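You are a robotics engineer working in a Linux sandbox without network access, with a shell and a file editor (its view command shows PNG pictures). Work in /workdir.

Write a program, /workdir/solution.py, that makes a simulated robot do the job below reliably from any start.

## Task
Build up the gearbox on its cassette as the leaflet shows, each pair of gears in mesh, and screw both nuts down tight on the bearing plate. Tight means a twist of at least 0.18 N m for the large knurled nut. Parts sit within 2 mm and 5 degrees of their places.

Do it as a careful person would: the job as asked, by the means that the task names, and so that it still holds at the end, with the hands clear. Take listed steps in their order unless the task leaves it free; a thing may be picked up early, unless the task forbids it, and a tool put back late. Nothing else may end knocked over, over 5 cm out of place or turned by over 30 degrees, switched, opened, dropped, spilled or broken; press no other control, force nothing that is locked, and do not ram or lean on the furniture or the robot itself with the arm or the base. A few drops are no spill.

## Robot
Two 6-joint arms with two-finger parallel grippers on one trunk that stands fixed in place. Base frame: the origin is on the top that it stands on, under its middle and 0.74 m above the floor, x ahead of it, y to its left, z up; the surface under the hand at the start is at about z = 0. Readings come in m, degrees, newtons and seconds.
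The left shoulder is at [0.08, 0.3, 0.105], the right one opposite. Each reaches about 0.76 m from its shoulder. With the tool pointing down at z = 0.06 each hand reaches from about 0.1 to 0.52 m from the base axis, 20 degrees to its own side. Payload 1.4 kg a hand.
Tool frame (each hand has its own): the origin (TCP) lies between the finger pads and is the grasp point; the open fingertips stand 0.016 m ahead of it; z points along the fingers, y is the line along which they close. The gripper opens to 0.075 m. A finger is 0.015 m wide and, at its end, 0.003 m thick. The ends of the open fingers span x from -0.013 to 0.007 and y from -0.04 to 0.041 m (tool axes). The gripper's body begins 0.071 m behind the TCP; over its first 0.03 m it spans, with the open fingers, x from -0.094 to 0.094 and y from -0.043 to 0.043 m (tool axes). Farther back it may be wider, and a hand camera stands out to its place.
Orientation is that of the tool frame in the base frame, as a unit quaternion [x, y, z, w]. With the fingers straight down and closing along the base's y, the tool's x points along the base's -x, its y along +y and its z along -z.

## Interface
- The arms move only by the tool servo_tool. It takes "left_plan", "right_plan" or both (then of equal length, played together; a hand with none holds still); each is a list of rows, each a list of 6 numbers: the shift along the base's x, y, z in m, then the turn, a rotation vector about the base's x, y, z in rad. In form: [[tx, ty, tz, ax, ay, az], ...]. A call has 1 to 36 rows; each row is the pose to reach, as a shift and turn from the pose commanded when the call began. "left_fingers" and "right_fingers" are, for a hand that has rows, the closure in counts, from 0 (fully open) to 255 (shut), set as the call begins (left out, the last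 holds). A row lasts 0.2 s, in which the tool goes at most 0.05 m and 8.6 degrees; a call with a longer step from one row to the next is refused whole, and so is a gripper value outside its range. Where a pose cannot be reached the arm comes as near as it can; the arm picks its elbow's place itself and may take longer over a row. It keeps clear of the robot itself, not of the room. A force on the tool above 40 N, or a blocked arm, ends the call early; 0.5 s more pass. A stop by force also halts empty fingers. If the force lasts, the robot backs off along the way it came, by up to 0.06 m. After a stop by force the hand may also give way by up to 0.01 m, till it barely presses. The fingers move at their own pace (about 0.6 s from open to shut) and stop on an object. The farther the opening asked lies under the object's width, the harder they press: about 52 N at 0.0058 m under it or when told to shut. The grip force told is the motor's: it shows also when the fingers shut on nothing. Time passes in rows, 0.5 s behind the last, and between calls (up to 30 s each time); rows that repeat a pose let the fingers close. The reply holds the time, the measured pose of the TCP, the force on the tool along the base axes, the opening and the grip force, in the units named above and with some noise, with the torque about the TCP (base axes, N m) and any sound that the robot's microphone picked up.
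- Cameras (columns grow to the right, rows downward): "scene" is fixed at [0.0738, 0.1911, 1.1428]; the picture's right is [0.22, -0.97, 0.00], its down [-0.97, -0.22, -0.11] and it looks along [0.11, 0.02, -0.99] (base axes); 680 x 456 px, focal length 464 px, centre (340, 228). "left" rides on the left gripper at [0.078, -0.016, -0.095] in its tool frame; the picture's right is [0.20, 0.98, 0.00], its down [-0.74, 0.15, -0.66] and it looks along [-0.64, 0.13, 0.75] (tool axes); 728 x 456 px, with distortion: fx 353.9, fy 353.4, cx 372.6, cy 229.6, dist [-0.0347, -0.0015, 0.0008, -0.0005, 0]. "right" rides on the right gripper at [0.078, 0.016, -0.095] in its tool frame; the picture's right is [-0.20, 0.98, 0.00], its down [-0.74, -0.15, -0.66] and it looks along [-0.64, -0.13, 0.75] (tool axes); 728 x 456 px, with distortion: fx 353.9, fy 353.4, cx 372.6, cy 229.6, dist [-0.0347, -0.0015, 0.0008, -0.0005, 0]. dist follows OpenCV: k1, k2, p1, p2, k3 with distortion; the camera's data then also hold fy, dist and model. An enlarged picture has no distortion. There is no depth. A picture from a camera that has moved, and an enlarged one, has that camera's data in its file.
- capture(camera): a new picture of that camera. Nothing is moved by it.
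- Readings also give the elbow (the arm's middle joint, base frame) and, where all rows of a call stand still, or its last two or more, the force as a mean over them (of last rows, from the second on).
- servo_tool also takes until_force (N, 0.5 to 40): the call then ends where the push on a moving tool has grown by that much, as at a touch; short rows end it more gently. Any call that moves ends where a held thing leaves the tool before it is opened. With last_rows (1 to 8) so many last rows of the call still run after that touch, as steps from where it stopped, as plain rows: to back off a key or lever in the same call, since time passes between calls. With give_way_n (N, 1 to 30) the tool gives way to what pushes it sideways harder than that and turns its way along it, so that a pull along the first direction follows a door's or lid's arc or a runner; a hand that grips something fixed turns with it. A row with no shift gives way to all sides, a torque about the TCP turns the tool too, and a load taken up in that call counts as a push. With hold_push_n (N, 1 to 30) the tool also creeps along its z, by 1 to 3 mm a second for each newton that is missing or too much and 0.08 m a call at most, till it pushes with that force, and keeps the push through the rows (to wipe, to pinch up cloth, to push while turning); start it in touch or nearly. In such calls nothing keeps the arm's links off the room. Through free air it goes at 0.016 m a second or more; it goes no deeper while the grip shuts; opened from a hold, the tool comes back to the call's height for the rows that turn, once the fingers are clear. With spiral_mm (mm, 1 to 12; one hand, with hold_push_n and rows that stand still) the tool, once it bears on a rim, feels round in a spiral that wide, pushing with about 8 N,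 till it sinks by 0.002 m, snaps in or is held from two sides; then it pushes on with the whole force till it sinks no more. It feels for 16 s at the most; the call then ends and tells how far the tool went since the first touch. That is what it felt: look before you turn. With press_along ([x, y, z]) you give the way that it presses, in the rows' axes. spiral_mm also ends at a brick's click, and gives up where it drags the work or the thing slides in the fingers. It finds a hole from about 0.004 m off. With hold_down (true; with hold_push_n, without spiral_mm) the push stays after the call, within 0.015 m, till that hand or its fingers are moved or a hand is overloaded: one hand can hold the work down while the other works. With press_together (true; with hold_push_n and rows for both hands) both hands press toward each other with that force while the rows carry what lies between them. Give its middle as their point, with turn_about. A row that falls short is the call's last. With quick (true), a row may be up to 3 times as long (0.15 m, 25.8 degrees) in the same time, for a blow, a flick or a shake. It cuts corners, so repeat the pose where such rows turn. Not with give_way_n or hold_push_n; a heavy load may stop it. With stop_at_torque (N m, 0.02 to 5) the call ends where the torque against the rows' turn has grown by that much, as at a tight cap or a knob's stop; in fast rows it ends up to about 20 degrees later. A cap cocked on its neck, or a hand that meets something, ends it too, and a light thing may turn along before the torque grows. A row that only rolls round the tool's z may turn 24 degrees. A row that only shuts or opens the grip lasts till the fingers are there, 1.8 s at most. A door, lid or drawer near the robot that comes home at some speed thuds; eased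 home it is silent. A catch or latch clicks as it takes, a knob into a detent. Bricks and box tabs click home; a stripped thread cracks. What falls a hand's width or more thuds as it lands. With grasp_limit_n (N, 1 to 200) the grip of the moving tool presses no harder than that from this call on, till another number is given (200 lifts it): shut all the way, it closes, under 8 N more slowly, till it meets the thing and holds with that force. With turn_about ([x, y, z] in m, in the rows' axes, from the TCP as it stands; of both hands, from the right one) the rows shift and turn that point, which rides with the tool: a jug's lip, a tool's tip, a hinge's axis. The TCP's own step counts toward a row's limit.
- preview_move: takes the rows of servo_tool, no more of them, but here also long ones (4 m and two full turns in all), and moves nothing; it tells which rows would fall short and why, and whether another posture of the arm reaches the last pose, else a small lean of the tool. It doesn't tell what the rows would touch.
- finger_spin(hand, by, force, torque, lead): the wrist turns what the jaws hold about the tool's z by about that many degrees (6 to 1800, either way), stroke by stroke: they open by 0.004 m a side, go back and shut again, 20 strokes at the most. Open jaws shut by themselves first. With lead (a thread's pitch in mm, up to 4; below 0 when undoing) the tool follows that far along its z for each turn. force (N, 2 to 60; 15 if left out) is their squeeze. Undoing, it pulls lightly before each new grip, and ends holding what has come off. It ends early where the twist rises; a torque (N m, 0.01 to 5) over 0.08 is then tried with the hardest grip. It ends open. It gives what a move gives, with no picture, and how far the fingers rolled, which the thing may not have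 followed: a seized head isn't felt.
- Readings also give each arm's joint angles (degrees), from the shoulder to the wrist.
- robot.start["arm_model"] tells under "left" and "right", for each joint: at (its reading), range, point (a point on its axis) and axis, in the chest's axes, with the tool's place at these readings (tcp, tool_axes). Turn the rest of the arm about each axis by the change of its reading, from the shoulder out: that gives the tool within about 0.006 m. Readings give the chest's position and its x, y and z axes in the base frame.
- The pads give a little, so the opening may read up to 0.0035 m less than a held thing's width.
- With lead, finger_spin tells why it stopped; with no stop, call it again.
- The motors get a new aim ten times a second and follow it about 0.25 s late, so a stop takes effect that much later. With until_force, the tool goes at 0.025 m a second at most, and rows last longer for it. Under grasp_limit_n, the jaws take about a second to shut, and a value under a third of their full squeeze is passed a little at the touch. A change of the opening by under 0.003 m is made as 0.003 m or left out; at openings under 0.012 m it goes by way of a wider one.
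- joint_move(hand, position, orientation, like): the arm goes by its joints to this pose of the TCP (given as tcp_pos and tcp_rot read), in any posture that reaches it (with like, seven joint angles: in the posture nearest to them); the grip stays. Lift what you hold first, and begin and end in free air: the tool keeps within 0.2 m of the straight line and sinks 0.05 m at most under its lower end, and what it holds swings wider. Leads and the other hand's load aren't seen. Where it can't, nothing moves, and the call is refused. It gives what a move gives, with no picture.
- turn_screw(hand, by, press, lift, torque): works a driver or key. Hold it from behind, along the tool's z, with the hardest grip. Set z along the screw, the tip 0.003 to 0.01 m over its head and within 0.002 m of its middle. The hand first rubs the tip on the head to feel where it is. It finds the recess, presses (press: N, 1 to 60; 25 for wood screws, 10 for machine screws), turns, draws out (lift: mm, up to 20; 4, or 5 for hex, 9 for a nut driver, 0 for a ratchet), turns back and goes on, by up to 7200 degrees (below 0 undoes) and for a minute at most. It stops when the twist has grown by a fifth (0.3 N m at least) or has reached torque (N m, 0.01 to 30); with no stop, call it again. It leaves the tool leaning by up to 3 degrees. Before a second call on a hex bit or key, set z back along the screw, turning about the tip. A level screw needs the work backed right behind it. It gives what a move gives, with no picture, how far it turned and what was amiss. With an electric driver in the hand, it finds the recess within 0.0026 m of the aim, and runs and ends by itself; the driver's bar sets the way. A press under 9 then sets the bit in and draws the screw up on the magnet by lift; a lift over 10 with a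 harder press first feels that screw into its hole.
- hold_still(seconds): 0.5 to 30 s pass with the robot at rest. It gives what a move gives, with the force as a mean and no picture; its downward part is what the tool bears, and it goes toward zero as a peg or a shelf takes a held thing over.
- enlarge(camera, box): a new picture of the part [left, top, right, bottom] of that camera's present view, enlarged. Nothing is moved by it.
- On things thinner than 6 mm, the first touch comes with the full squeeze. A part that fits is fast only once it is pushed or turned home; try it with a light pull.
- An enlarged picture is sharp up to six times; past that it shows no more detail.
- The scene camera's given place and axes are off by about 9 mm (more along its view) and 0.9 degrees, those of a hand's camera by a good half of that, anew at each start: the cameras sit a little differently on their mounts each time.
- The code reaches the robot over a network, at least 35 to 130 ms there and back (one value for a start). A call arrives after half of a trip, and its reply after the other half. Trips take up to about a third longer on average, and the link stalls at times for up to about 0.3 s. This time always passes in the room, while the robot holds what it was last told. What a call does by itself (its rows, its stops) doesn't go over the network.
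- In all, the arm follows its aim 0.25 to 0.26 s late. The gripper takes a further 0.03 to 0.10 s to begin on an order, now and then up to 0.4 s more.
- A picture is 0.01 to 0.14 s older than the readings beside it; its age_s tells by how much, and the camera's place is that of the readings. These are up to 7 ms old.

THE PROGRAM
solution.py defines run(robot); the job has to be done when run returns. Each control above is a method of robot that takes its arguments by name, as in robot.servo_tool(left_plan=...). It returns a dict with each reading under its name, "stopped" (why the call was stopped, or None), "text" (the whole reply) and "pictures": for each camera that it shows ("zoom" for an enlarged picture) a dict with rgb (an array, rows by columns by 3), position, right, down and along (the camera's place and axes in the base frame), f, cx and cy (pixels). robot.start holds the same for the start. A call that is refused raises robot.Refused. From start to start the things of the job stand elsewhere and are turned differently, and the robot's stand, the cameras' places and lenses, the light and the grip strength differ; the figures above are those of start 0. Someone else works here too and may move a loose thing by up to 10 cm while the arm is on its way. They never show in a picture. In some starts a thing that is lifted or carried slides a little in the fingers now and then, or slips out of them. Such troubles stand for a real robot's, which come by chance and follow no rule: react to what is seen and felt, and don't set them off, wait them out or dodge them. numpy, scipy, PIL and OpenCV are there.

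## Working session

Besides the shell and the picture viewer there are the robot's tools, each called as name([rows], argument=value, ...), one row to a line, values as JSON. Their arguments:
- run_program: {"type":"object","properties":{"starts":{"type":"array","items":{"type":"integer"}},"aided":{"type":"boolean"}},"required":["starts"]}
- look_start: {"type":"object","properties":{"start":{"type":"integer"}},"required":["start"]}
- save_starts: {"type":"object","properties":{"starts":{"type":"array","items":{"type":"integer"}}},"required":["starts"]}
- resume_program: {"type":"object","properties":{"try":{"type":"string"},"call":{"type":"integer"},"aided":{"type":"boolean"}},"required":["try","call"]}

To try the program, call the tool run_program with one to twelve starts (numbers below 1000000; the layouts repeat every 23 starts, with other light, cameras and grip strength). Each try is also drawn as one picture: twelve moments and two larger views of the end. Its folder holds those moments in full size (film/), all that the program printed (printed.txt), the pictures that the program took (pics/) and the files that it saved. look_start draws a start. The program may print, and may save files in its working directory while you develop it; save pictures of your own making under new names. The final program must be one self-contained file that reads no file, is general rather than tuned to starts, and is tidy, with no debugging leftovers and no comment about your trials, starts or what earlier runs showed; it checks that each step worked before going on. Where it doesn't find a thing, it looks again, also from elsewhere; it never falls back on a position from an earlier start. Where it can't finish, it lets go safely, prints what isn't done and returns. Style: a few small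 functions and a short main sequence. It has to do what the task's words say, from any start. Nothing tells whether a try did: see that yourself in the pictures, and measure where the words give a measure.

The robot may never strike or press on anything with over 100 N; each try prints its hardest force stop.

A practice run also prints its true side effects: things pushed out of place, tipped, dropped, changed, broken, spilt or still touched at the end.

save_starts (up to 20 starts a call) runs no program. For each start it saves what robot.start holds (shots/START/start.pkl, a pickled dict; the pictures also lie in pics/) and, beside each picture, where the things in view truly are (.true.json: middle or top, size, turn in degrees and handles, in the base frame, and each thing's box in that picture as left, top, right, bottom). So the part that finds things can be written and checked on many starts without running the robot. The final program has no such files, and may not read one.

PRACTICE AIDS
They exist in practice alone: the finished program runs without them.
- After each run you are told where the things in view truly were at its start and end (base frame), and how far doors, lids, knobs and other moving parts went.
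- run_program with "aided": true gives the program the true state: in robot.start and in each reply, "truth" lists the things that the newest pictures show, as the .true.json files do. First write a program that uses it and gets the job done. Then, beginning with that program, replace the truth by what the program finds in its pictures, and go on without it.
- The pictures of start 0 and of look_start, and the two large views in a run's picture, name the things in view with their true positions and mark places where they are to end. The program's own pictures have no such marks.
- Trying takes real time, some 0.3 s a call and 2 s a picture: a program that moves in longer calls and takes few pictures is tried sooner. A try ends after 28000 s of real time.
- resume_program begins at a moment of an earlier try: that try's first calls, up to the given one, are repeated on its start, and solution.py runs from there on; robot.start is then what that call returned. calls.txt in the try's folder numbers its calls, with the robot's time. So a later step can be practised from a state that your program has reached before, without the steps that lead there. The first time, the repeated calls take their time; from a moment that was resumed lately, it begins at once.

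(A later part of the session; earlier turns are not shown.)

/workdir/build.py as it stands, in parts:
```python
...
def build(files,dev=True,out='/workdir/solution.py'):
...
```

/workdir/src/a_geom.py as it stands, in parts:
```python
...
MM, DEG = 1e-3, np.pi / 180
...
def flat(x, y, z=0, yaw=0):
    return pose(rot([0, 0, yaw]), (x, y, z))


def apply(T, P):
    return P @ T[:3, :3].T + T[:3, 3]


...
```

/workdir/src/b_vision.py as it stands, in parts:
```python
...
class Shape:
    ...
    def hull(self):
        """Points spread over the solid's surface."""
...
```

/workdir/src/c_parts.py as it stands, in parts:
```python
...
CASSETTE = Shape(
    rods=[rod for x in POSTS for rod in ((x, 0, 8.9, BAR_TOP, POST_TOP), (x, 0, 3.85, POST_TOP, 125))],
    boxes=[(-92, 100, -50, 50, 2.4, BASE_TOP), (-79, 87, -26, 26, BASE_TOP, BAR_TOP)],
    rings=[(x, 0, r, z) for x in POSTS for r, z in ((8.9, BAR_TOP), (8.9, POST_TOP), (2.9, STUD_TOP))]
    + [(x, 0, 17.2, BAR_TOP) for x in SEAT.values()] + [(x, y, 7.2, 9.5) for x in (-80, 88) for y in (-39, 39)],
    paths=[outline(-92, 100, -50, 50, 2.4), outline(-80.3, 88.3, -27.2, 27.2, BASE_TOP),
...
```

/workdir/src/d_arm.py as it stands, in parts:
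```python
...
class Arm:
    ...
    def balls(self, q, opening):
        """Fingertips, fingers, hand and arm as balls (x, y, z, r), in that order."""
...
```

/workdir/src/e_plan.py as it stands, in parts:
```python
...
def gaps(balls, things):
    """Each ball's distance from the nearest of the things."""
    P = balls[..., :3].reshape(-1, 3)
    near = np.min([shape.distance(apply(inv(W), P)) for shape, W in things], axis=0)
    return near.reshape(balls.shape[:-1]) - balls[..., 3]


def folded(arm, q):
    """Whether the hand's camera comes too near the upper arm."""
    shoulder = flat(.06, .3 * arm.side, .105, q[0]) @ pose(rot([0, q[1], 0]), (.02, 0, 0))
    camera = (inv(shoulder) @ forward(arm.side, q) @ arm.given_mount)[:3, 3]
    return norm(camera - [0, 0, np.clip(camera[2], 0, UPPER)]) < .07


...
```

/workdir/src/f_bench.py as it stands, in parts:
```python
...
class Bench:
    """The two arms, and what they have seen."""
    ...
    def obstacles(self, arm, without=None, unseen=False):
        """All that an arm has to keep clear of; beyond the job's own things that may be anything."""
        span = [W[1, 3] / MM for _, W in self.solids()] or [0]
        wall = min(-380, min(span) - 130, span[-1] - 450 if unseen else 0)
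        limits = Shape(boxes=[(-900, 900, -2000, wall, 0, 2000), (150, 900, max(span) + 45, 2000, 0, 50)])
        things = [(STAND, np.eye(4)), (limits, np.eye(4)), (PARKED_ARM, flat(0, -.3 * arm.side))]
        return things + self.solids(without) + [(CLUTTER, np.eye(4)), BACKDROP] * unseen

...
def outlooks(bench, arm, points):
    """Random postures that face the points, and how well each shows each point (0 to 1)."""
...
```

```bash
cd /workdir; cat src/e_plan.py src/f_bench.py
```

```text
from d_arm import *


# ---------------------------------------------------------------- planning

LEANS = np.array([0, 10, -10, 20, -20, 30, 40, 50]) * DEG
OPEN_BY, RELEASE_BY = .018, .006


def gaps(balls, things):
    """Each ball's distance from the nearest of the things."""
    P = balls[..., :3].reshape(-1, 3)
    near = np.min([shape.distance(apply(inv(W), P)) for shape, W in things], axis=0)
    return near.reshape(balls.shape[:-1]) - balls[..., 3]


def folded(arm, q):
    """Whether the hand's camera comes too near the upper arm."""
    shoulder = flat(.06, .3 * arm.side, .105, q[0]) @ pose(rot([0, q[1], 0]), (.02, 0, 0))
    camera = (inv(shoulder) @ forward(arm.side, q) @ arm.given_mount)[:3, 3]
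    return norm(camera - [0, 0, np.clip(camera[2], 0, UPPER)]) < .07


def grasp(part, yaw, lean):
    """The tool's pose in the part's frame, with the fingertips at the part's grip height."""
    R = rot([0, 0, yaw]) @ rot([0, np.pi - lean, 0])
    pad = np.array([-.5, 0, 12]) * MM
    under = .004 * np.cos(lean) + .0055 * abs(np.sin(lean))
    return pose(R, [.004 * (part.shape is PLATE), 0, part.tip + under] - R @ pad)


def height(shape):
    return shape.hull()[:, 2].max()


def best_grasp(arm, part, W, lean, yaws, lift, opening, things):
    """The cheapest of the grasps on a part at W that the arm can come straight down to: (cost, yaw)."""
    ranked, best = [], (np.inf, None)
    for yaw in yaws:
        T = W @ grasp(part, yaw, lean)
        postures = [arm.joints(raised(T, h)) for h in (0, lift)]
        room = min(map(slack, postures))
        if room > 2.5 * DEG and not any(folded(arm, q) for q in postures):
            ranked.append((.3 * abs(postures[0][5]) + max(0, 1 - room / (12 * DEG)), yaw, postures))
    for cost, yaw, postures in sorted(ranked, key=lambda entry: entry[0]):
        if cost > best[0]:
            break
        sweep = np.linspace(*(arm.balls(q, opening) for q in postures), int(lift / .012) + 2)
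        free = gaps(sweep, things)
        tips, gap = free[:, :TIPS].min(), min(free[:, TIPS:].min(), gaps(sweep[0, HAND:], [(part.shape, W)]).min())
        if tips > -.001 and gap > .002:
            best = min(best, (cost + 3 * max(0, 1 - gap / .012) ** 2 + max(0, 1 - tips / .005), yaw))
    return best


def pick_lift(part):
    return max(.035, height(part.shape) - part.tip + .012)


def place_lift(part):
    return max(part.entry + .012, height(part.shape) - part.tip + .008)


def plan_carry(arm, part, goal, lift, things):
    """How the arm best takes a part to goal: (cost, lean, yaw at the pick, yaw at the goal)."""
    best = (np.inf, None, None, None)
    turns = [[0], [np.pi]] if part.shape is PLATE else [np.arange(0, 360, 8) * DEG]
    for lean in LEANS:
        for yaws in turns:
            cost = (lean / (25 * DEG)) ** 2
            if cost < best[0]:
                take, take_yaw = best_grasp(arm, part, part.pose, lean, yaws, pick_lift(part), part.width + OPEN_BY, things)
                if cost + take < best[0]:
                    put, put_yaw = best_grasp(arm, part, goal, lean, yaws, lift, part.width + RELEASE_BY, things)
                    best = min(best, (cost + take + put, lean, take_yaw, put_yaw), key=lambda entry: entry[0])
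    return best


def plan_stroke(arm, nut, W, things):
    """The widest clockwise stroke that the arm can give a nut at W: (cost, lean, first yaw, angle)."""
    best = (np.inf, None, None, None)
    for lean in LEANS:
        postures = [arm.joints(W @ grasp(nut, yaw, lean)) for yaw in np.arange(60) * 6 * DEG]
        good = [slack(q) > 4 * DEG and not folded(arm, q) and gaps(arm.balls(q, .04), things)[TIPS:].min() > .003
                for q in postures]
        for first in range(60):
            steps = next((n for n in range(26) if not good[first - n]), 26) - 1
            if steps > 5:
                rolls = postures[first][5] + postures[first - steps][5]
                cost = 25 / steps + (lean / (40 * DEG)) ** 2 + .02 * abs(rolls)
                best = min(best, (cost, lean, first * 6 * DEG, steps * 6 * DEG), key=lambda entry: entry[0])
    return best


def joint_line(side, a, b):
    """Postures from a to b, near enough to each other for one row each."""
    probe = [forward(side, q) for q in np.linspace(a, b, 9)]
    steps = np.array([delta(B, A) for A, B in zip(probe, probe[1:])])
    rows = 8 * max(norm(steps[:, :3], axis=1).max() / .032, norm(steps[:, 3:], axis=1).max() / .115)
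    return list(np.linspace(a, b, int(rows) + 2)[1:])


def route(arm, goal, things):
    """Postures that lead to the goal posture, with arm, hand and load clear of the things."""
    hull = apply(arm.load[1], arm.load[0].shape.hull()) if arm.load else np.zeros((0, 3))

    def survey(postures):
        balls = np.array([np.vstack([arm.balls(q, arm.width), np.c_[apply(arm.tool(q), hull), hull[:, 0] * 0 + MM]])
                          for q in postures])
        return balls[:, 0, :3], gaps(balls, things).min(1)

    start, dice = arm.goal, np.random.default_rng(0)
    ends = list(zip(*survey([start, goal])))
    for attempt in range(150):
        stops = [start, goal]
        if attempt:
            ups = stops + min(1, attempt / 20) * dice.uniform([-.15, -.7, -.5, -.5, -.2, -.3], [.15, 0, .3, .2, .2, .3], (2, 6))
            stops = [start, *np.clip(ups, LOW + 2 * DEG, HIGH - 2 * DEG), goal]
        path = np.array([q for a, b in zip(stops, stops[1:]) for q in joint_line(arm.side, a, b)])
        spots, free = survey([*path, *(path + [start, *path[:-1]]) / 2])
        wanted = .03 - .018 * attempt / 150
        for end, gap in ends:
            wanted = np.minimum(wanted, .7 * gap + .15 * norm(spots - end, axis=1))
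        if (free >= wanted).all() and not any(folded(arm, q) for q in path[1:]):
            return list(path)
    raise Setback('no free way for the %s arm' % arm.name)
from e_plan import *


# ---------------------------------------------------------------- the bench

PARK = np.array([0, -45, 75, 60, 0, 0]) * DEG
PARKED_ARM = Shape(boxes=[(-170, 130, -60, 60, 100, 620), (0, 240, -70, 70, 400, 660)])
CLUTTER = Shape(boxes=[(-100, 900, -1200, 1200, 0, 130)])  # whatever may stand where no one has looked yet
BACKDROP = Shape(boxes=[(-1200, 1200, 0, 300, 0, 330)]), flat(.44, 0, 0, -np.pi / 2) @ pose(rot([-.62, 0, 0]))


class Bench:
    """The two arms, and what they have seen."""

    def __init__(self, robot):
        self.arms = [Arm(robot, 'left'), Arm(robot, 'right')]
        self.parts, self.built = parts_in_order(), []
        self.cassette = self.block = self.busy = None
        self.dice = np.random.default_rng(0)

    def solids(self, without=None):
        """The shapes and poses of all that has been found."""
        found = [(part.shape, part.pose) for part in self.parts if part is not without and part.pose is not None]
        if self.cassette is not None:
            found += [(CASSETTE, self.cassette), (LEAFLET, self.cassette @ LEAFLET_PLACE)]
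        return found + [(BLOCK, self.block)] * (self.block is not None)

    def obstacles(self, arm, without=None, unseen=False):
        """All that an arm has to keep clear of; beyond the job's own things that may be anything."""
        span = [W[1, 3] / MM for _, W in self.solids()] or [0]
        wall = min(-380, min(span) - 130, span[-1] - 450 if unseen else 0)
        limits = Shape(boxes=[(-900, 900, -2000, wall, 0, 2000), (150, 900, max(span) + 45, 2000, 0, 50)])
        things = [(STAND, np.eye(4)), (limits, np.eye(4)), (PARKED_ARM, flat(0, -.3 * arm.side))]
        return things + self.solids(without) + [(CLUTTER, np.eye(4)), BACKDROP] * unseen

    def by_nearness(self, point):
        return sorted(self.arms, key=lambda arm: -arm.side * point[1])

    def travel(self, arm, goal, things, opening=None):
        """Bring an arm to a posture, with the other one parked."""
        if self.busy not in (arm, None):
            self.park()
        self.busy, arm.trim = arm, np.zeros(6)
        if arm.play(route(arm, goal, things) + [goal] * 2, opening):
            raise Setback('the %s arm was stopped on its way' % arm.name)

    def park(self):
        arm = self.busy
        if arm:
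            self.travel(arm, PARK, self.obstacles(arm, unseen=all(part.pose is None for part in self.parts)))
        self.busy = None


def wake(arm):
    """Measure the camera's mount, then lift the hand out of its first pose and park the arm."""
    arm.find_mount()
    T, axis = arm.tool(), rot([0, 0, arm.q[0]]) @ [0, -1, 0]
    low, high = nudge(T, np.r_[0, 0, .025, .1 * axis]), nudge(T, np.r_[0, 0, .09, .35 * axis])
    way = [arm.joints(X) for X in line(T, low, .01) + line(low, high)]
    back = np.r_[way[-1][0], PARK[1:]]
    arm.play(way + joint_line(arm.side, way[-1], back) + joint_line(arm.side, back, PARK), 0)


def outlooks(bench, arm, points):
    """Random postures that face the points, and how well each shows each point (0 to 1)."""
    heading = np.arctan2(points[:, 1] - .3 * arm.side, points[:, 0] - .06)
    postures = bench.dice.uniform([-35, -45, 35, 105, -45, -112], [35, 40, 135, 195, 45, 112], (2500, 6)) * DEG
    postures[:, 0] += bench.dice.choice(heading, len(postures))
    postures[:, 3] -= postures[:, 1] + postures[:, 2]
    postures = postures[[slack(q) > 4 * DEG for q in postures]]
    cameras = np.array([arm.tool(q) @ arm.mount for q in postures])
    rays = points - cameras[:, None, :3, 3]
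    x, y, z = np.einsum('cji,cpj->icp', cameras[:, :3, :3], rays)
    far = norm(rays, axis=2)
    inside = (abs(x) < .9 * z) & (y > -.57 * z) & (y < np.minimum(.6 * abs(x) - .22 * z, .25 * z))
    return postures, inside * (3 * (-rays[..., 2] / far - .5)).clip(0, 1) * ((.85 - far) / .4).clip(0, 1)


def visit(bench, arm, postures, merits):
    """Go to the best of the postures that is clear of everything; gives its index."""
    things = bench.obstacles(arm, unseen=True)
    for i in np.argsort(-merits)[:(merits > 0).sum()]:
        if not folded(arm, postures[i]) and gaps(arm.balls(postures[i], 0), things)[:-1].min() > .035:
            bench.travel(arm, postures[i], things, 0)
            return i
    raise Setback('no place to look from')


def table_cells(x0, x1, y0, y1):
    return lattice(((x1 - x0) / 2, (y1 - y0) / 2, 0), .03) + [(x0 + x1) / 2, (y0 + y1) / 2, 0]


# ---------------------------------------------------------------- the cassette and the calibration

def match_cassette(picture, guess, reach):
    W = slide(picture, CASSETTE, guess, lattice((reach, reach, 0), .003), .003)
    return fit([picture], CASSETTE, W, [.02] * 3 + [.06] * 3, (14, 10, 7, 5, 3.5, 2.5, 1.7, 1.2, 1.2))


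def greenness(picture, P):
    r, g, b = sample(picture.rgb, picture.pixels(P)[None])[0].astype(float).T
    return ((g - r) / (g + r + 1)).max()


def spot_cassette(picture):
    """The cassette's pose, if the picture shows its dark red base and its edges; else None."""
    r, g, b = cv2.GaussianBlur(picture.rgb, (0, 0), 1).astype(float).transpose(2, 0, 1)
    red = ((r > 1.55 * g) & (b > .72 * g) & (picture.free > 0)).astype(np.uint8)
    patches, _ = cv2.findContours(cv2.morphologyEx(red, cv2.MORPH_CLOSE, np.ones((7, 7))), cv2.RETR_EXTERNAL, cv2.CHAIN_APPROX_NONE)
    for patch in patches:
        middle, length, breadth, yaw = footprint(picture.on_plane(patch[:, 0], .005))
        if .15 < length < .24 and .07 < breadth < .13:
            band = np.c_[np.full(12, POSTS[1]), np.zeros(12), np.linspace(70, 103, 12)] * MM
            fits = [match_cassette(picture, flat(*middle, 0, turn) @ flat(-.004, 0), .02) for turn in (yaw, yaw + np.pi)]
            W, _, score = max(fits, key=lambda found: found[2] + greenness(picture, apply(found[0], band)))
            log('spot', [(round(f[2], 2), round(greenness(picture, apply(f[0], band)), 2)) for f in fits], W[:3, 3], yaw_of(W) / DEG); show('spot', picture, (CASSETTE, W))  # DEV
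            if score > .5 and greenness(picture, apply(W, band)) > .1:
                return W


def footprint(P):
    """The least rectangle round points on the table: middle, length, breadth and direction."""
    middle, (a, b), angle = cv2.minAreaRect(P[:, :2].astype(np.float32))
    return np.array(middle), max(a, b), min(a, b), (angle + 90 * (b > a)) * DEG


def find_cassette(bench):
    """Look over the table, with each hand in turn, till one sees the cassette."""
    for arm in bench.arms * 3:
        cells = table_cells(.15, .45, *sorted([-.06 * arm.side, .48 * arm.side]))
        unseen = np.ones(len(cells))
        for _ in range(3):
            postures, views = outlooks(bench, arm, cells)
            unseen *= 1 - .8 * views[visit(bench, arm, postures, views @ unseen)]
            picture = arm.look(); keep('search', picture)  # DEV
            W = spot_cassette(arm.look())
            if W is not None:
                bench.cassette = flat(W[0, 3], W[1, 3], 0, yaw_of(W))
                return
    raise Setback('the cassette was not found')


def calibrate(bench, arm):
    """Look at the cassette from many postures, and fit the arm's errors to what is seen."""
    first, tried = not any(other.sightings for other in bench.arms), [PARK]
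    while len(arm.sightings) < 11 and len(tried) < 25:
        postures, views = outlooks(bench, arm, apply(bench.cassette, CASSETTE.hull()[::9]))
        novelty = norm((postures[:, None] - tried) * [1.5, 2, 1.5, 1, 1.2, .5], axis=2).min(1)
        merits = ((views > 0).mean(1) > .85) * views.mean(1) ** .5 * novelty
        tried.append(postures[visit(bench, arm, postures, merits)])
        W, _, _ = match_cassette(arm.look(), bench.cassette, .045 if len(arm.sightings) < 4 else .015)
        picture = arm.look(apply(W, np.array([.004, 0, .05])), .22)
        W, info, score = fit([picture], CASSETTE, W, [.02] * 3 + [.06] * 3, (5, 3.5, 2.5, 1.7, 1.2, 1.2))
        log('sighting', round(score, 2), arm.q / DEG, mmdeg(delta(W, bench.cassette))); show('cal', picture, (CASSETTE, W))  # DEV
        if score > .55:
            doubt = inv(info + np.eye(6)) + np.diag([.0005] * 3 + [.003] * 3) ** 2
            arm.sightings.append((arm.q, inv(picture.pose) @ W, np.linalg.cholesky(inv(doubt)).T))
            solve_errors(bench, arm, first)
    if len(arm.sightings) < 6:
        raise Setback('the %s arm could not be calibrated' % arm.name)


def solve_errors(bench, arm, move_cassette):
    """Least squares for the arm's errors; the first arm also tells where the cassette is."""
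    def cassette(x):
        return bench.cassette @ flat(*x[24:26] * .01, 0, x[26] * .01) if move_cassette else bench.cassette

    def misfits(x):
        seen = [root @ delta(arm.tool(q, x[:24] * arm.SPREAD) @ arm.mount @ W, cassette(x)) for q, W, root in arm.sightings]
        return np.concatenate([x[:24], x[24:] / 20, *seen])

    x = least_squares(misfits, np.r_[arm.errors / arm.SPREAD, 0, 0, 0], loss='soft_l1', f_scale=2, ftol=1e-3).x
    log('  solved', np.sqrt((misfits(x)[27:] ** 2).mean()).round(2), x[:24].round(1))  # DEV
    arm.errors, bench.cassette = x[:24] * arm.SPREAD, cassette(x)
```

```bash
cd /workdir; cat src/x_dev.py src/t_6.py src/t_common.py src/t_3.py src/t_4.py build.py mont.py
```

```text
from d_arm import *
import pickle, time
np.set_printoptions(precision=2, suppress=True, linewidth=170)
LOGF = open('log.txt', 'w')
def log(*a):
    print(*a, file=LOGF); LOGF.flush()
def say(*a):
    print(*a); log(*a)
def trace(arm, options=None):
    r = arm.reply
    extra = [l for l in r['text'].split('\n') if not l.startswith(('left_', 'right_', 'chest', 't:', 'truth', 'left joints', 'right joints'))]
    log('  t%.1f' % r['t'], arm.name[0], arm.tool()[:3, 3] * 1e3, 'err', mmdeg(delta(arm.reading, arm.aim)), 'F', arm.force, 'w%.1f' % (arm.width * 1e3),
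        'g', r[arm.name + '_grip_force'], options or '', ' | '.join(extra)[:400])
def mmdeg(d): return np.r_[d[:3] * 1e3, d[3:] / DEG]
SHOTS = [0]
def show(tag, picture, *items):
    im = picture.rgb[..., ::-1].copy(); im[picture.free == 0] //= 2
    for k, (shape, W) in enumerate(items):
        for p in picture.edges(shape, W)[1]: cv2.circle(im, (int(round(p[0])), int(round(p[1]))), 1, [(0, 255, 0), (255, 255, 0), (255, 0, 255)][k % 3], -1)
    SHOTS[0] += 1; cv2.putText(im, '%d %s' % (SHOTS[0], tag), (6, 20), 0, .6, (0, 255, 255), 2)
    cv2.imwrite('v%03d_%s.jpg' % (SHOTS[0], tag.replace(' ', '_')), im)
KEPT = []
def keep(tag, picture, **more):
    KEPT.append(dict(tag=tag, jpg=cv2.imencode('.png', picture.rgb)[1], f=picture.f, centre=picture.centre, pose=picture.pose, free=cv2.imencode('.png', picture.free)[1], **more))
def dump(name='kept.pkl', **more):
    pickle.dump((KEPT, more), open(name, 'wb'))
def run(robot):
    bench=Bench(robot)
    try:
        for arm in bench.arms: wake(arm)
        find_cassette(bench); arm=bench.by_nearness(bench.cassette[:3,3])[0]; calibrate(bench,arm)
        K=bench.cassette; say('K',K[:2,3]*1e3,yaw_of(K)/DEG,arm.reply['t'],time.process_time())
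        cells=table_cells(0,.55,K[1,3]-.47,K[1,3]+.47); unseen=np.ones(len(cells))
        for k in range(6):
            postures,views=outlooks(bench,arm,cells); unseen*=1-.9*views[visit(bench,arm,postures,views@unseen)]
            keep('survey',arm.look()); log('unseen',unseen.mean(),arm.q/DEG)
    finally: dump(K=bench.cassette,arms=[(a.errors,a.mount,a.sightings) for a in bench.arms])
from e_plan import *
LEAF=Shape(boxes=[(-210,210,0,6,0,330)])
def setup(truth,off):
    parts=parts_in_order(); pool=list(truth); fixed=[]
    for p in parts:
        t=[t for t in pool if all(w in t['name'].split() for w in p.name.split()) and not(p.name=='bearing' and 'plate' in t['name'])][0]; pool.remove(t)
        p.pose=flat(t['centre'][0]+off[0],t['centre'][1]+off[1],t['foot_top_z'][0],t['yaw']*DEG)
        if p.name=='plate': p.pose=p.pose@flat(-.004,0)
    for t in pool:
        W=flat(t['centre'][0]+off[0],t['centre'][1]+off[1],0,t['yaw']*DEG)
        if t['name']=='shaft block': fixed.append((BLOCK,W))
        if t['name']=='gearbox leaflet': fixed.append((LEAF,W@pose(rot([-.62,0,0]),[0,-.0965,0])))
    return parts,fixed
def rise(a):
    T=a.tool(); ax=rot([0,0,a.q[0]])@[0,-1,0]
    A=nudge(T,np.r_[0,0,.025,ax*.1]); B=nudge(T,np.r_[0,0,.09,ax*.35])
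    a.follow(line(T,A,.01)+line(A,B)); a.play(joint_line(a.side,a.goal,np.radians([0,-35,108,78,0,0])))
def mid(part,W): return apply(W,np.array([0,0,height(part.shape)/2]))
def size(part): return np.ptp(part.shape.hull(),axis=0).max()+.03
def pick(a,p,lean,yaw,things):
    G=grasp(p,yaw,lean); lift=pick_lift(p)
    a.play(route(a,a.joints(raised(p.pose@G,lift)),things+[(p.shape,p.pose)]),p.width+OPEN_BY); a.play([a.goal]*2)
    pic=a.look(mid(p,p.pose),size(p)+.02)
    W=slide(pic,p.shape,p.pose,lattice((.012,.012,0),.001))
    W,H,sc=fit([pic],p.shape,W,[.005,.005,.0007,.003,.003,.1 if p.shape is PLATE else 1e-5]); show('pick '+p.name,pic,(p.shape,W))
    log('found',p.name,round(sc,2),mmdeg(delta(W,p.pose)))
    p.pose=flat(*W[:3,3],yaw_of(W)); T=p.pose@G
    a.go(raised(T,lift)); a.settle(T,(.01,.004)); log('at grasp',mmdeg(delta(a.tool(),T)))
    a.wait(5,0); H0=inv(a.tool())@p.pose; a.go(raised(T,lift)); a.load=(p,H0)
def inhand(a,p,H0,tag='hand'):
    T=a.tool(); pic=a.look(mid(p,T@H0),size(p)); R=T[:3,:3]; B=np.kron(np.eye(2),R)
    cov=B@np.diag(np.square([.002,.0007,.002,.015,.05,.02 if p.shape is PLATE else 1e-3]))@B.T
    W,H,sc=fit([pic],p.shape,T@H0,cov); show(tag+' '+p.name,pic,(p.shape,W))
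    log('in hand',round(sc,2),mmdeg(delta(inv(T)@W,H0))); return inv(T)@W
def local(a,K,others):
    pic=a.look(); pic.screens=others+([(a.load[0].shape,a.tool()@a.load[1])] if a.load else [])
    W,H,sc=fit([pic],CASSETTE,K,[.002,.002,.002,.004,.004,.004],(5,3.5,2.5,1.7,1.2,1.2)); show('cassette',pic,(CASSETTE,W)); log('cassette',round(sc,2),mmdeg(delta(W,K)))
    return W
def begin(robot):
    import json
    resumed='left' not in robot.start.get('pictures',{})
    if resumed:
        st=pickle.load(open('/workdir/shots/7/start.pkl','rb')); now=robot.hold_still(seconds=.5); robot.start=st
    a=Arm(robot,'left'); a.other=Arm(robot,'right')
    if resumed: a.read(now); a.relax(); a.other.read(now); a.other.relax()
    x,a.mount=pickle.load(open('/workdir/dev/cal7.pkl','rb')); a.errors=x[:24]; K=flat(*x[24:26],0,x[26])
    truth=json.load(open('/workdir/shots/7/pics/000_scene.true.json'))
    if isinstance(truth,dict): truth=truth['things']
    parts,fixed=setup(truth,(-.0105,.004)); fixed+=[(CASSETTE,K),(STAND,np.eye(4))]
    return a,K,parts,fixed
def turned(T,W,ang): return W@flat(0,0,0,ang)@inv(W)@T
def tops(a,K2,done,tag='tops'):
    out=[]
    for nm,sh in (('input',INPUT_SHAFT),('output',OUTPUT_SHAFT)):
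        W0=K2@flat(SEAT[nm]*MM,0,SHAFT_FOOT*MM); pic=a.look(apply(W0,np.array([0,0,.1])),.05)
        pic.screens=[d for d in done if d[0] is not sh]+[(CASSETTE,K2)]+([(a.load[0].shape,a.tool()@a.load[1])] if a.load else [])
        W,H,sc=fit([pic],sh,W0,[.0005,.0005,.0005,.02,.02,1e-5]); show(tag,pic,(sh,W))
        d=apply(inv(W0)@W,np.array([0,0,.109]))*1e3; log('top',nm,round(sc,2),d); out.append(W)
    return out
def run(robot):
    a,K,parts,fixed=begin(robot); done=[]; FIRST=6
    rise(a.other); a.other.play(joint_line(-1,a.other.aimed(),np.radians([-40,-30,70,88,0,0])))
    for p in parts[:FIRST]: p.pose=K@p.place; done.append((p.shape,p.pose))
    for p in parts[FIRST:12]:
        log('=====',p.name)
        things=fixed+[(o.shape,o.pose) for o in parts if o is not p]; lift=place_lift(p)
        c,lean,y0,y1=plan_carry(a,p,raised(K@p.place,p.short),lift,things); log('plan',c,lean/DEG,y0/DEG,y1/DEG)
        pick(a,p,lean,y0,things)
        H=inhand(a,p,a.load[1]@flat(0,0,0,y0-y1)); a.load=(p,H)
        a.play(route(a,a.joints(raised(K@p.place@inv(H),p.entry+.012)),things)); a.play([a.aimed()]*2)
        if a.width<p.width-.005: return
        H=inhand(a,p,H); a.load=(p,H); K2=local(a,K,done); tops(a,K2,done)
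        G=K2@p.place; T=G@inv(H); a.settle(raised(T,p.entry+.003)); log('above',mmdeg(delta(a.tool(),T)))
        if 'input' in p.name:
            why=a.go(raised(T,.004),step=.004,until_force=15); log('down',why,mmdeg(delta(a.tool(),T)))
            if not why:
                way=[turned(raised(T,z*MM),G,t*DEG) for z,t in ((2,4),(0,8),(-1,8),(-2,2),(-3,-4),(-4,-8),(-5,-8),(-6,-2),(-7,4),(-8,4),(-8,-2),(-8,0))]
                why=a.follow(way)
        else: why=a.go(raised(T,-.010),step=.003,until_force=15)
        log('down',why,mmdeg(delta(a.tool(),T)))
        if delta(a.tool(),T)[2]>.0035+p.short:
            inhand(a,p,H,'stuck'); return
        a.relax(); a.grip(p.width+RELEASE_BY); a.load=None; a.go(raised(T,lift+.005)); a.play([a.aimed()]*2)
        p.pose=K@p.place; pic=a.look(mid(p,p.pose),size(p)); pic.screens=done+[(CASSETTE,K2)]
        W,_,sc=fit([pic],p.shape,K2@p.place,[.002,.002,.004,.02,.02,1e-5]); show('placed',pic,(p.shape,W)); log('placed',round(sc,2),mmdeg(delta(W,K2@p.place)))
        done.append((p.shape,p.pose))
def run(robot):
    a,K,parts,fixed=begin(robot); done=[]; FIRST=12
    for p in parts[:FIRST]: p.pose=K@p.place; done.append((p.shape,p.pose))
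    for p in parts[FIRST:13]:
        log('=====',p.name)
        things=fixed+[(o.shape,o.pose) for o in parts if o is not p]; lift=place_lift(p)
        c,lean,y1,ang=plan_stroke(a,p,K@p.place,things); log('stroke',c,lean/DEG,y1/DEG,ang/DEG)
        c,y0=best_grasp(a,p,p.pose,lean,np.arange(0,360,8)*DEG,pick_lift(p),p.width+OPEN_BY,things)
        pick(a,p,lean,y0,things)
        H=inhand(a,p,a.load[1]@flat(0,0,0,y0-y1)); a.load=(p,H)
        a.play(route(a,a.joints(raised(K@p.place@inv(H),p.entry+.012)),things)); a.wait()
        if a.width<p.width-.005: return
        H=inhand(a,p,H); a.load=(p,H)
        pic=a.look(); pic.screens=[(p.shape,a.tool()@H)]; P0=K@parts[11].place
        P,_,sc=fit([pic],PLATE,P0,[.002,.002,.002,.004,.004,.004],(5,3.5,2.5,1.7,1.2,1.2)); show('plate',pic,(PLATE,P)); log('plate',sc,mmdeg(delta(P,P0)))
        G=P@inv(parts[11].place)@p.place; T=G@inv(H); a.settle(raised(T,p.entry+.001)); log('above',mmdeg(delta(a.tool(),T)))
        why=a.go(raised(T,p.entry-.004),step=.002); log('down',why,mmdeg(delta(a.tool(),T)))
        H=inhand(a,p,H,'down'); a.load=None; h=.0065
        for k in range(16):
            arc=[raised(G,h-.002)@flat(0,0,0,-t)@inv(H) for t in np.linspace(0,ang,26)]
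            t0=a.reply['left_torque']; why=a.follow(arc[1:],stop_at_torque=.25); log('stroke',k,why,t0,a.reply['left_torque'],mmdeg(delta(a.tool(),arc[-1])))
            pic=a.look(mid(p,G),.05); pic.screens=[(PLATE,P)]; W,_,sc=fit([pic],NUT,raised(G,h),[.001,.001,.003,.01,.01,1e-5]); show('nut',pic,(NUT,W)); log('nut',sc,mmdeg(delta(W,G)))
            h=delta(W,G)[2]
            if why and h<.002: break
            H=inv(grasp(p,y1,lean)); turned=yaw_of(inv(G)@a.tool()@H)%(2*np.pi)-2*np.pi; turned=0 if turned<-5.5 else turned
            a.wait(3,p.width+.014)
            a.follow([raised(G,h+.001)@flat(0,0,0,t)@inv(H) for t in np.linspace(turned,0,int(-turned/.105)+2)[1:]]); log('back',mmdeg(delta(a.tool(),raised(G,h+.001)@inv(H))))
            a.wait(4,0)
import sys,re
def build(files,dev=True,out='/workdir/solution.py'):
    s=''
    for f in files:
        for l in open('/workdir/src/'+f):
            if re.match(r'from [a-z]_\w+ import \*',l): continue
            if not dev and l.rstrip().endswith('# DEV'): continue
            s+=l
    s=re.sub(r'\n{4,}','\n\n\n',s)
    open(out,'w').write(s)
if __name__=='__main__':
    import glob,os
    core=sorted(os.path.basename(f) for f in glob.glob('/workdir/src/[a-m]_*.py'))
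    if sys.argv[1:]==['final']: build(core,False)
    else: build(core+['x_dev.py']+sys.argv[1:])
import cv2,numpy as np,sys
def montage(files,out,cols=3,scale=1.0,label=True):
    ims=[]
    for f in files:
        im=cv2.imread(f) if isinstance(f,str) else f.copy()
        if scale!=1: im=cv2.resize(im,None,fx=scale,fy=scale,interpolation=cv2.INTER_AREA if scale<1 else cv2.INTER_CUBIC)
        if label and isinstance(f,str): cv2.putText(im,f.split('/')[-1][:-4],(5,15),0,0.5,(0,255,0),1)
        ims.append(im)
    h=max(i.shape[0] for i in ims); w=max(i.shape[1] for i in ims)
    rows=(len(ims)+cols-1)//cols
    m=np.zeros((rows*h,cols*w,3),np.uint8)
    for i,im in enumerate(ims): m[i//cols*h:i//cols*h+im.shape[0],i%cols*w:i%cols*w+im.shape[1]]=im
    cv2.imwrite(out,m)
if __name__=='__main__':
    montage(sys.argv[4:],sys.argv[1],int(sys.argv[2]),float(sys.argv[3]))
```

```bash
cd /workdir; ls runs/026_start16 runs/026_start7; cat runs/026_start16/log.txt | cut -c1-220; cat runs/026_start16/printed.txt | tail -20
```

```text
runs/026_start16:
calls.txt
film
film.png
kept.pkl
log.txt
pics
printed.txt
solution.py
v001_mount.jpg
v002_mount.jpg
v003_spot.jpg
v004_cal.jpg

runs/026_start7:
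calls.txt
film
film.png
kept.pkl
log.txt
pics
printed.txt
solution.py
v001_mount.jpg
v002_mount.jpg
v003_spot.jpg
v004_cal.jpg
v005_cal.jpg
v006_cal.jpg
v007_cal.jpg
v008_cal.jpg
v009_cal.jpg
v010_cal.jpg
v011_cal.jpg
v012_cal.jpg
v013_cal.jpg
v014_cal.jpg
v015_cal.jpg
v016_cal.jpg
v017_cal.jpg
mount left 0.8 [-7.4   0.53  3.57  0.08 -0.07 -0.11]
  t5.2 l [204.1 300.1 489.7] err [ 3.4  -1.23 -3.3   0.33  0.74 -0.82] F [ 0.4 -0.7 -1.9] w0.0 g 42.8 {'left_fingers': 255} 
mount right 0.8 [ 8.43  2.84 -8.29  0.11 -0.07 -0.21]
  t10.4 r [ 201.9 -298.9  488.7] err [-0.48  2.44 -1.71 -0.25  0.42  0.42] F [-1.1  0.7  3.2] w0.0 g 43.2 {'right_fingers': 255} 
  t15.3 l [240.3  42.4 332.1] err [-0.76  0.7   3.71 -1.09 -0.84 -0.05] F [-0.1  1.2  0.5] w0.0 g 43.8 {'left_fingers': 255} 
  t19.1 l [327.  363.5 332.6] err [ 1.98  0.41  1.33  0.6  -0.21  0.35] F [ 0.6 -0.2  0.4] w0.0 g 43.3 {'left_fingers': 255} 
  t27.2 l [253.5 403.7 267.8] err [-0.39 -0.71  0.05 -0.63 -0.09  0.41] F [0.5 0.6 0.7] w0.0 g 43.3 {'left_fingers': 255} 
  t27.9 l [253.5 403.7 267.8] err [-0.39 -0.71  0.05 -0.63 -0.09  0.41] F [ 0.2  1.5 -0.1] w0.0 g 43.1 {'left_fingers': 255} 
  t33.2 l [201.4 296.9 490. ] err [ 0.7  -1.77 -3.    0.49  0.57 -0.63] F [ 0.1 -2.   1.2] w0.0 g 43.4  
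  t37.4 r [ 268.3 -146.1  323. ] err [ 1.23 -2.41  3.93 -0.2  -1.2   0.09] F [-0.6 -0.1  0.8] w0.0 g 43.3 {'right_fingers': 255} 
spot [(np.float64(0.68), np.float64(0.02)), (np.float64(0.76), np.float64(0.4))] [ 0.28 -0.3   0.  ] -87.98959742274924
  t43.3 r [ 331.1 -374.5  209.1] err [-0.24  3.12  3.01  0.62 -0.47 -0.41] F [-0.1  0.8  0.6] w0.0 g 42.9 {'right_fingers': 255} 
sighting 0.82 [ -3.48  -6.91  93.72  79.59   5.25 -76.81] [-17.46  -7.39  -0.99  -1.89  -0.94   0.58]
  solved 0.03 [-0.   0.1 -0.   0.4 -0.7  0.1  0.   0.  -0.   0.  -0.   0.   0.  -0.  -0.1 -0.1 -0.1  0.   0.  -0.   0.2  0.1 -0.  -0. ]
Traceback (most recent call last):
  File "solution.py", line 833, in run
    find_cassette(bench); arm=bench.by_nearness(bench.cassette[:3,3])[0]; calibrate(bench,arm)
                                                                          ~~~~~~~~~^^^^^^^^^^^
  File "solution.py", line 779, in calibrate
    tried.append(postures[visit(bench, arm, postures, merits)])
                          ~~~~~^^^^^^^^^^^^^^^^^^^^^^^^^^^^^^
  File "solution.py", line 715, in visit
    raise Setback('no place to look from')
<run_path>.Setback: no place to look from
```

```bash
cd /workdir; cut -c1-200 runs/026_start7/log.txt | grep -v '^  t'; python3 mont.py view/a.png 3 0.55 runs/026_start7/v00[3-9]*.jpg runs/026_start7/v01*.jpg
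```

```text
mount left 0.9 [ 2.42 -6.14 -6.74 -0.1   0.04 -0.01]
mount right 0.89 [-5.36 -1.69 11.01 -0.1  -0.15  0.02]
spot [(np.float64(0.71), np.float64(0.0)), (np.float64(0.78), np.float64(0.33))] [0.3  0.08 0.  ] -90.19750308140483
sighting 0.74 [-55.38  -1.88  95.37  58.37 -15.76 -89.78] [ 0.1   6.03 -0.33 -3.66  1.    0.43]
  solved 0.04 [-0.   0.1  0.1  0.4 -0.9  0.5  0.   0.1  0.1  0.1  0.  -0.  -0.  -0.  -0.  -0.1 -0.1  0.1 -0.  -0.   0.1  0.4 -0.3 -0. ]
sighting 0.85 [   9.58    1.26   74.44   73.38   34.73 -104.21] [ 2.42  9.13 -3.18  0.76 -0.44 -0.21]
  solved 0.15 [-0.   0.   0.2  0.7 -0.9  0.3  0.   0.   0.2  0.1 -0.   0.   0.   0.  -0.   0.5 -0.1  0.   0.  -0.   0.2  0.  -0.9 -0. ]
sighting 0.78 [-68.88 -41.77 116.07  59.41 -34.93  83.75] [ 1.5  -3.07 -0.37 -0.15  0.01  0.01]
  solved 0.16 [-0.   0.   0.2  0.8 -0.9  0.3 -0.   0.1  0.1  0.4  0.1 -0.   0.2 -0.3  0.1  1.  -0.1  0.1 -0.   0.  -0.2  0.1 -0.9 -0. ]
sighting 0.81 [-53.62  -4.11  74.14  75.95 -12.62 103.61] [ 0.23  2.23 -0.69  0.21  0.1   0.31]
  solved 0.44 [-0.   0.1 -0.5  0.7 -0.9  0.3  0.   0.1  0.5  1.2  0.4 -0.   0.  -0.2  0.3  0.8 -0.3  0.1 -0.  -0.  -0.2 -0.  -0.9  0. ]
sighting 0.68 [-11.37   9.05  68.19  76.96  16.86  99.96] [-0.55 -1.8  -0.14 -0.16 -0.09  0.11]
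  solved 0.59 [-0.   0.2 -0.3  0.8 -0.9  0.3  0.   0.   0.3  0.8  0.2  0.   0.2 -0.1  0.1  0.9 -0.2  0.  -0.   0.  -0.3  0.  -0.9  0. ]
sighting 0.75 [-38.53  -7.64  84.74  74.4   20.98 -41.87] [-1.83 -2.5   0.36 -0.25  0.12 -0.19]
  solved 0.69 [-0.   0.2 -0.3  0.9 -0.9  0.2  0.   0.1  0.3  0.6 -0.8 -0.   0.2  0.1 -0.9  0.9 -0.2  0.   0.  -0.  -0.9 -0.  -1.2  0. ]
sighting 0.7 [-18.48 -40.64 107.05  78.96  24.85  -9.23] [ 0.08  1.28 -0.5  -0.11  0.16  0.13]
  solved 0.71 [-0.   0.1 -0.3  0.9 -0.9  0.3  0.   0.1  0.3  0.6 -0.7 -0.   0.2  0.  -0.8  0.9 -0.2  0.   0.  -0.  -0.9  0.  -1.1  0. ]
sighting 0.76 [-14.8  -18.01  81.12  72.82  14.78 110.57] [ 0.14  0.02 -0.09  0.03 -0.01  0.01]
  solved 0.67 [-0.   0.1 -0.3  0.9 -0.9  0.3 -0.   0.1  0.3  0.7 -0.7 -0.   0.2  0.  -0.8  0.9 -0.2  0.   0.  -0.  -0.9  0.  -1.1  0. ]
sighting 0.26 [125.37 -21.28  75.41 192.67  27.34 -73.02] [  1.23 -11.91  14.47  -0.65  -4.49  -1.4 ]
sighting 0.24 [179.89 -22.78  77.92 194.13 -33.52  88.68] [ 34.68 -15.97 -12.05  -0.45  -1.5   -3.66]
sighting 0.81 [-20.97  15.59  76.49  83.33  40.19 -24.48] [-0.37 -1.12  0.13 -0.09  0.16 -0.24]
  solved 0.67 [-0.   0.1 -0.2  1.  -0.9  0.3 -0.   0.1  0.2  0.6 -1.1 -0.   0.2  0.1 -0.9  0.9 -0.2  0.   0.   0.  -1.1  0.  -1.2  0. ]
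sighting 0.79 [-51.71 -29.87  80.08  78.56   5.55 -87.38] [-1.07 -0.32  0.03 -0.26  0.07 -0.07]
  solved 0.67 [-0.   0.2 -0.2  1.  -0.9  0.3 -0.   0.1  0.2  0.5 -1.   0.   0.3  0.1 -1.   0.9 -0.3  0.   0.  -0.  -1.1  0.  -1.3  0. ]
sighting 0.21 [162.75 -22.13  72.98 196.05 -10.64  76.05] [ 22.26 -28.83 -30.08  -3.24  -4.46  -2.9 ]
sighting 0.69 [-48.22 -15.75 101.5   74.48 -36.18  29.37] [ 0.37 -0.9  -0.55 -0.01 -0.08 -0.32]
  solved 0.69 [-0.   0.1 -0.2  1.  -0.8  0.3 -0.   0.1  0.2  0.5 -1.   0.   0.3  0.1 -0.8  0.9 -0.3  0.  -0.   0.  -1.1  0.  -1.2  0. ]
K [301.56 112.82] -89.55831170988569 79.0 8.05571859
unseen 0.806060815187243 [-72.57  12.01  81.72  79.1  -37.14  97.95]
unseen 0.6690076491944968 [ -22.01    8.29   79.41   78.31   33.54 -106.78]
unseen 0.5362433298554623 [ -2.35 -37.76  98.67  82.33 -24.79  95.74]
unseen 0.43991993043175315 [ -53.58  -13.17   85.18   53.83   25.97 -104.98]
unseen 0.35971785101017717 [ -4.06 -42.04 129.84  76.65 -44.57 100.92]
unseen 0.2953456830043595 [ -29.15  -22.22   95.2    79.54   -5.61 -108.49]
```

View /workdir/view/a.png

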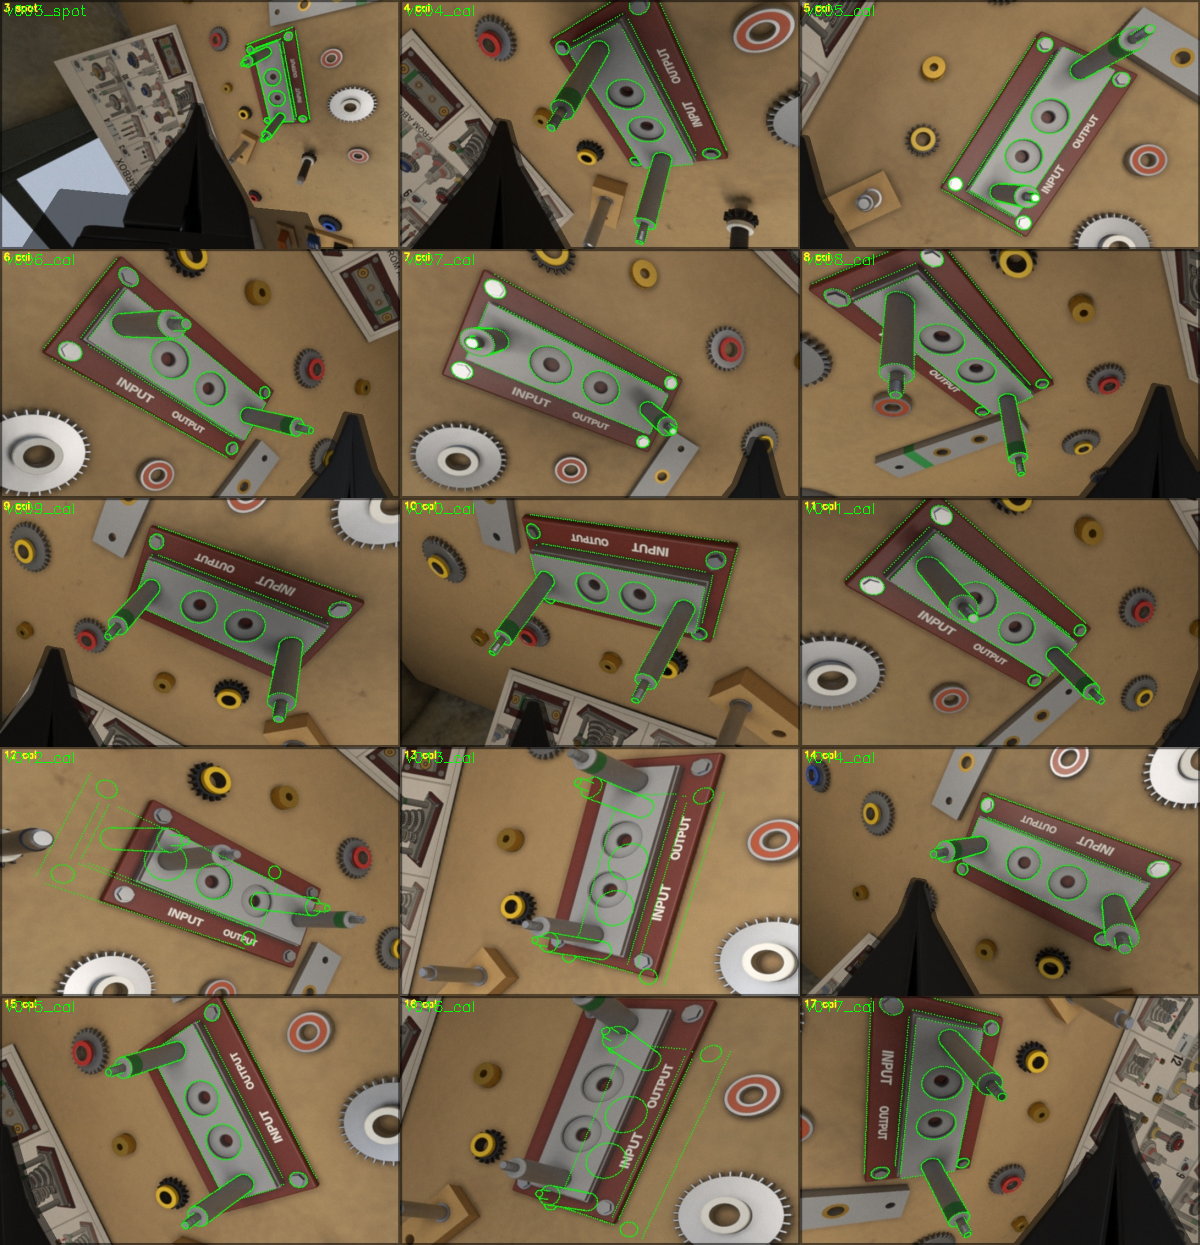

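```bash
cd /workdir; cat > dev/h.py <<'EOF'
import sys,os,pickle,time
sys.path.insert(0,'/workdir')
import build,glob
def load(extra=()):
    core=sorted(os.path.basename(f) for f in glob.glob('/workdir/src/[a-m]_*.py'))
    os.makedirs('/tmp/off',exist_ok=True); os.chdir('/tmp/off')
    build.build(core+['x_dev.py']+list(extra),out='/tmp/off/sol.py')
    sys.path.insert(0,'/tmp/off')
    import sol
    return sol
class Fake:
    def __init__(s,n): s.start=pickle.load(open('/workdir/shots/%d/start.pkl'%n,'rb'))
EOF
cat > dev/q1.py <<'EOF'
from h import *
S=load(); globals().update(vars(S))
b=Bench(Fake(16)); b.cassette=flat(.265,-.305,0,-88*DEG); arm=b.arms[1]
for k in range(4):
    t=time.time(); postures,views=outlooks(b,arm,apply(b.cassette,CASSETTE.hull()[::9]))
    ok=(views>0).mean(1)>.85; things=b.obstacles(arm,unseen=True)
    print(len(postures),ok.sum(),time.time()-t,[(folded(arm,q),round(gaps(arm.balls(q,0),things)[:-1].min(),3)) for q in postures[ok]])
EOF
cd dev; python3 q1.py
```

```text
1531 7 0.12403011322021484 [(np.False_, np.float64(0.064)), (np.False_, np.float64(0.099)), (np.False_, np.float64(0.015)), (np.False_, np.float64(-0.002)), (np.False_, np.float64(0.093)), (np.False_, np.float64(0.121)), (np.False_, np.float64(0.108))]
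1641 3 0.12986207008361816 [(np.False_, np.float64(0.013)), (np.False_, np.float64(0.185)), (np.False_, np.float64(0.136))]
1576 4 0.12060952186584473 [(np.False_, np.float64(0.012)), (np.False_, np.float64(0.045)), (np.False_, np.float64(0.101)), (np.False_, np.float64(0.004))]
1568 2 0.11877870559692383 [(np.False_, np.float64(0.178)), (np.False_, np.float64(0.158))]
```

```bash
cd /workdir; python3 mont.py view/a.png 5 0.4 $(for i in $(seq 0 24); do echo shots/$i/pics/000_left.png; done)
```

```text
(no output)
```

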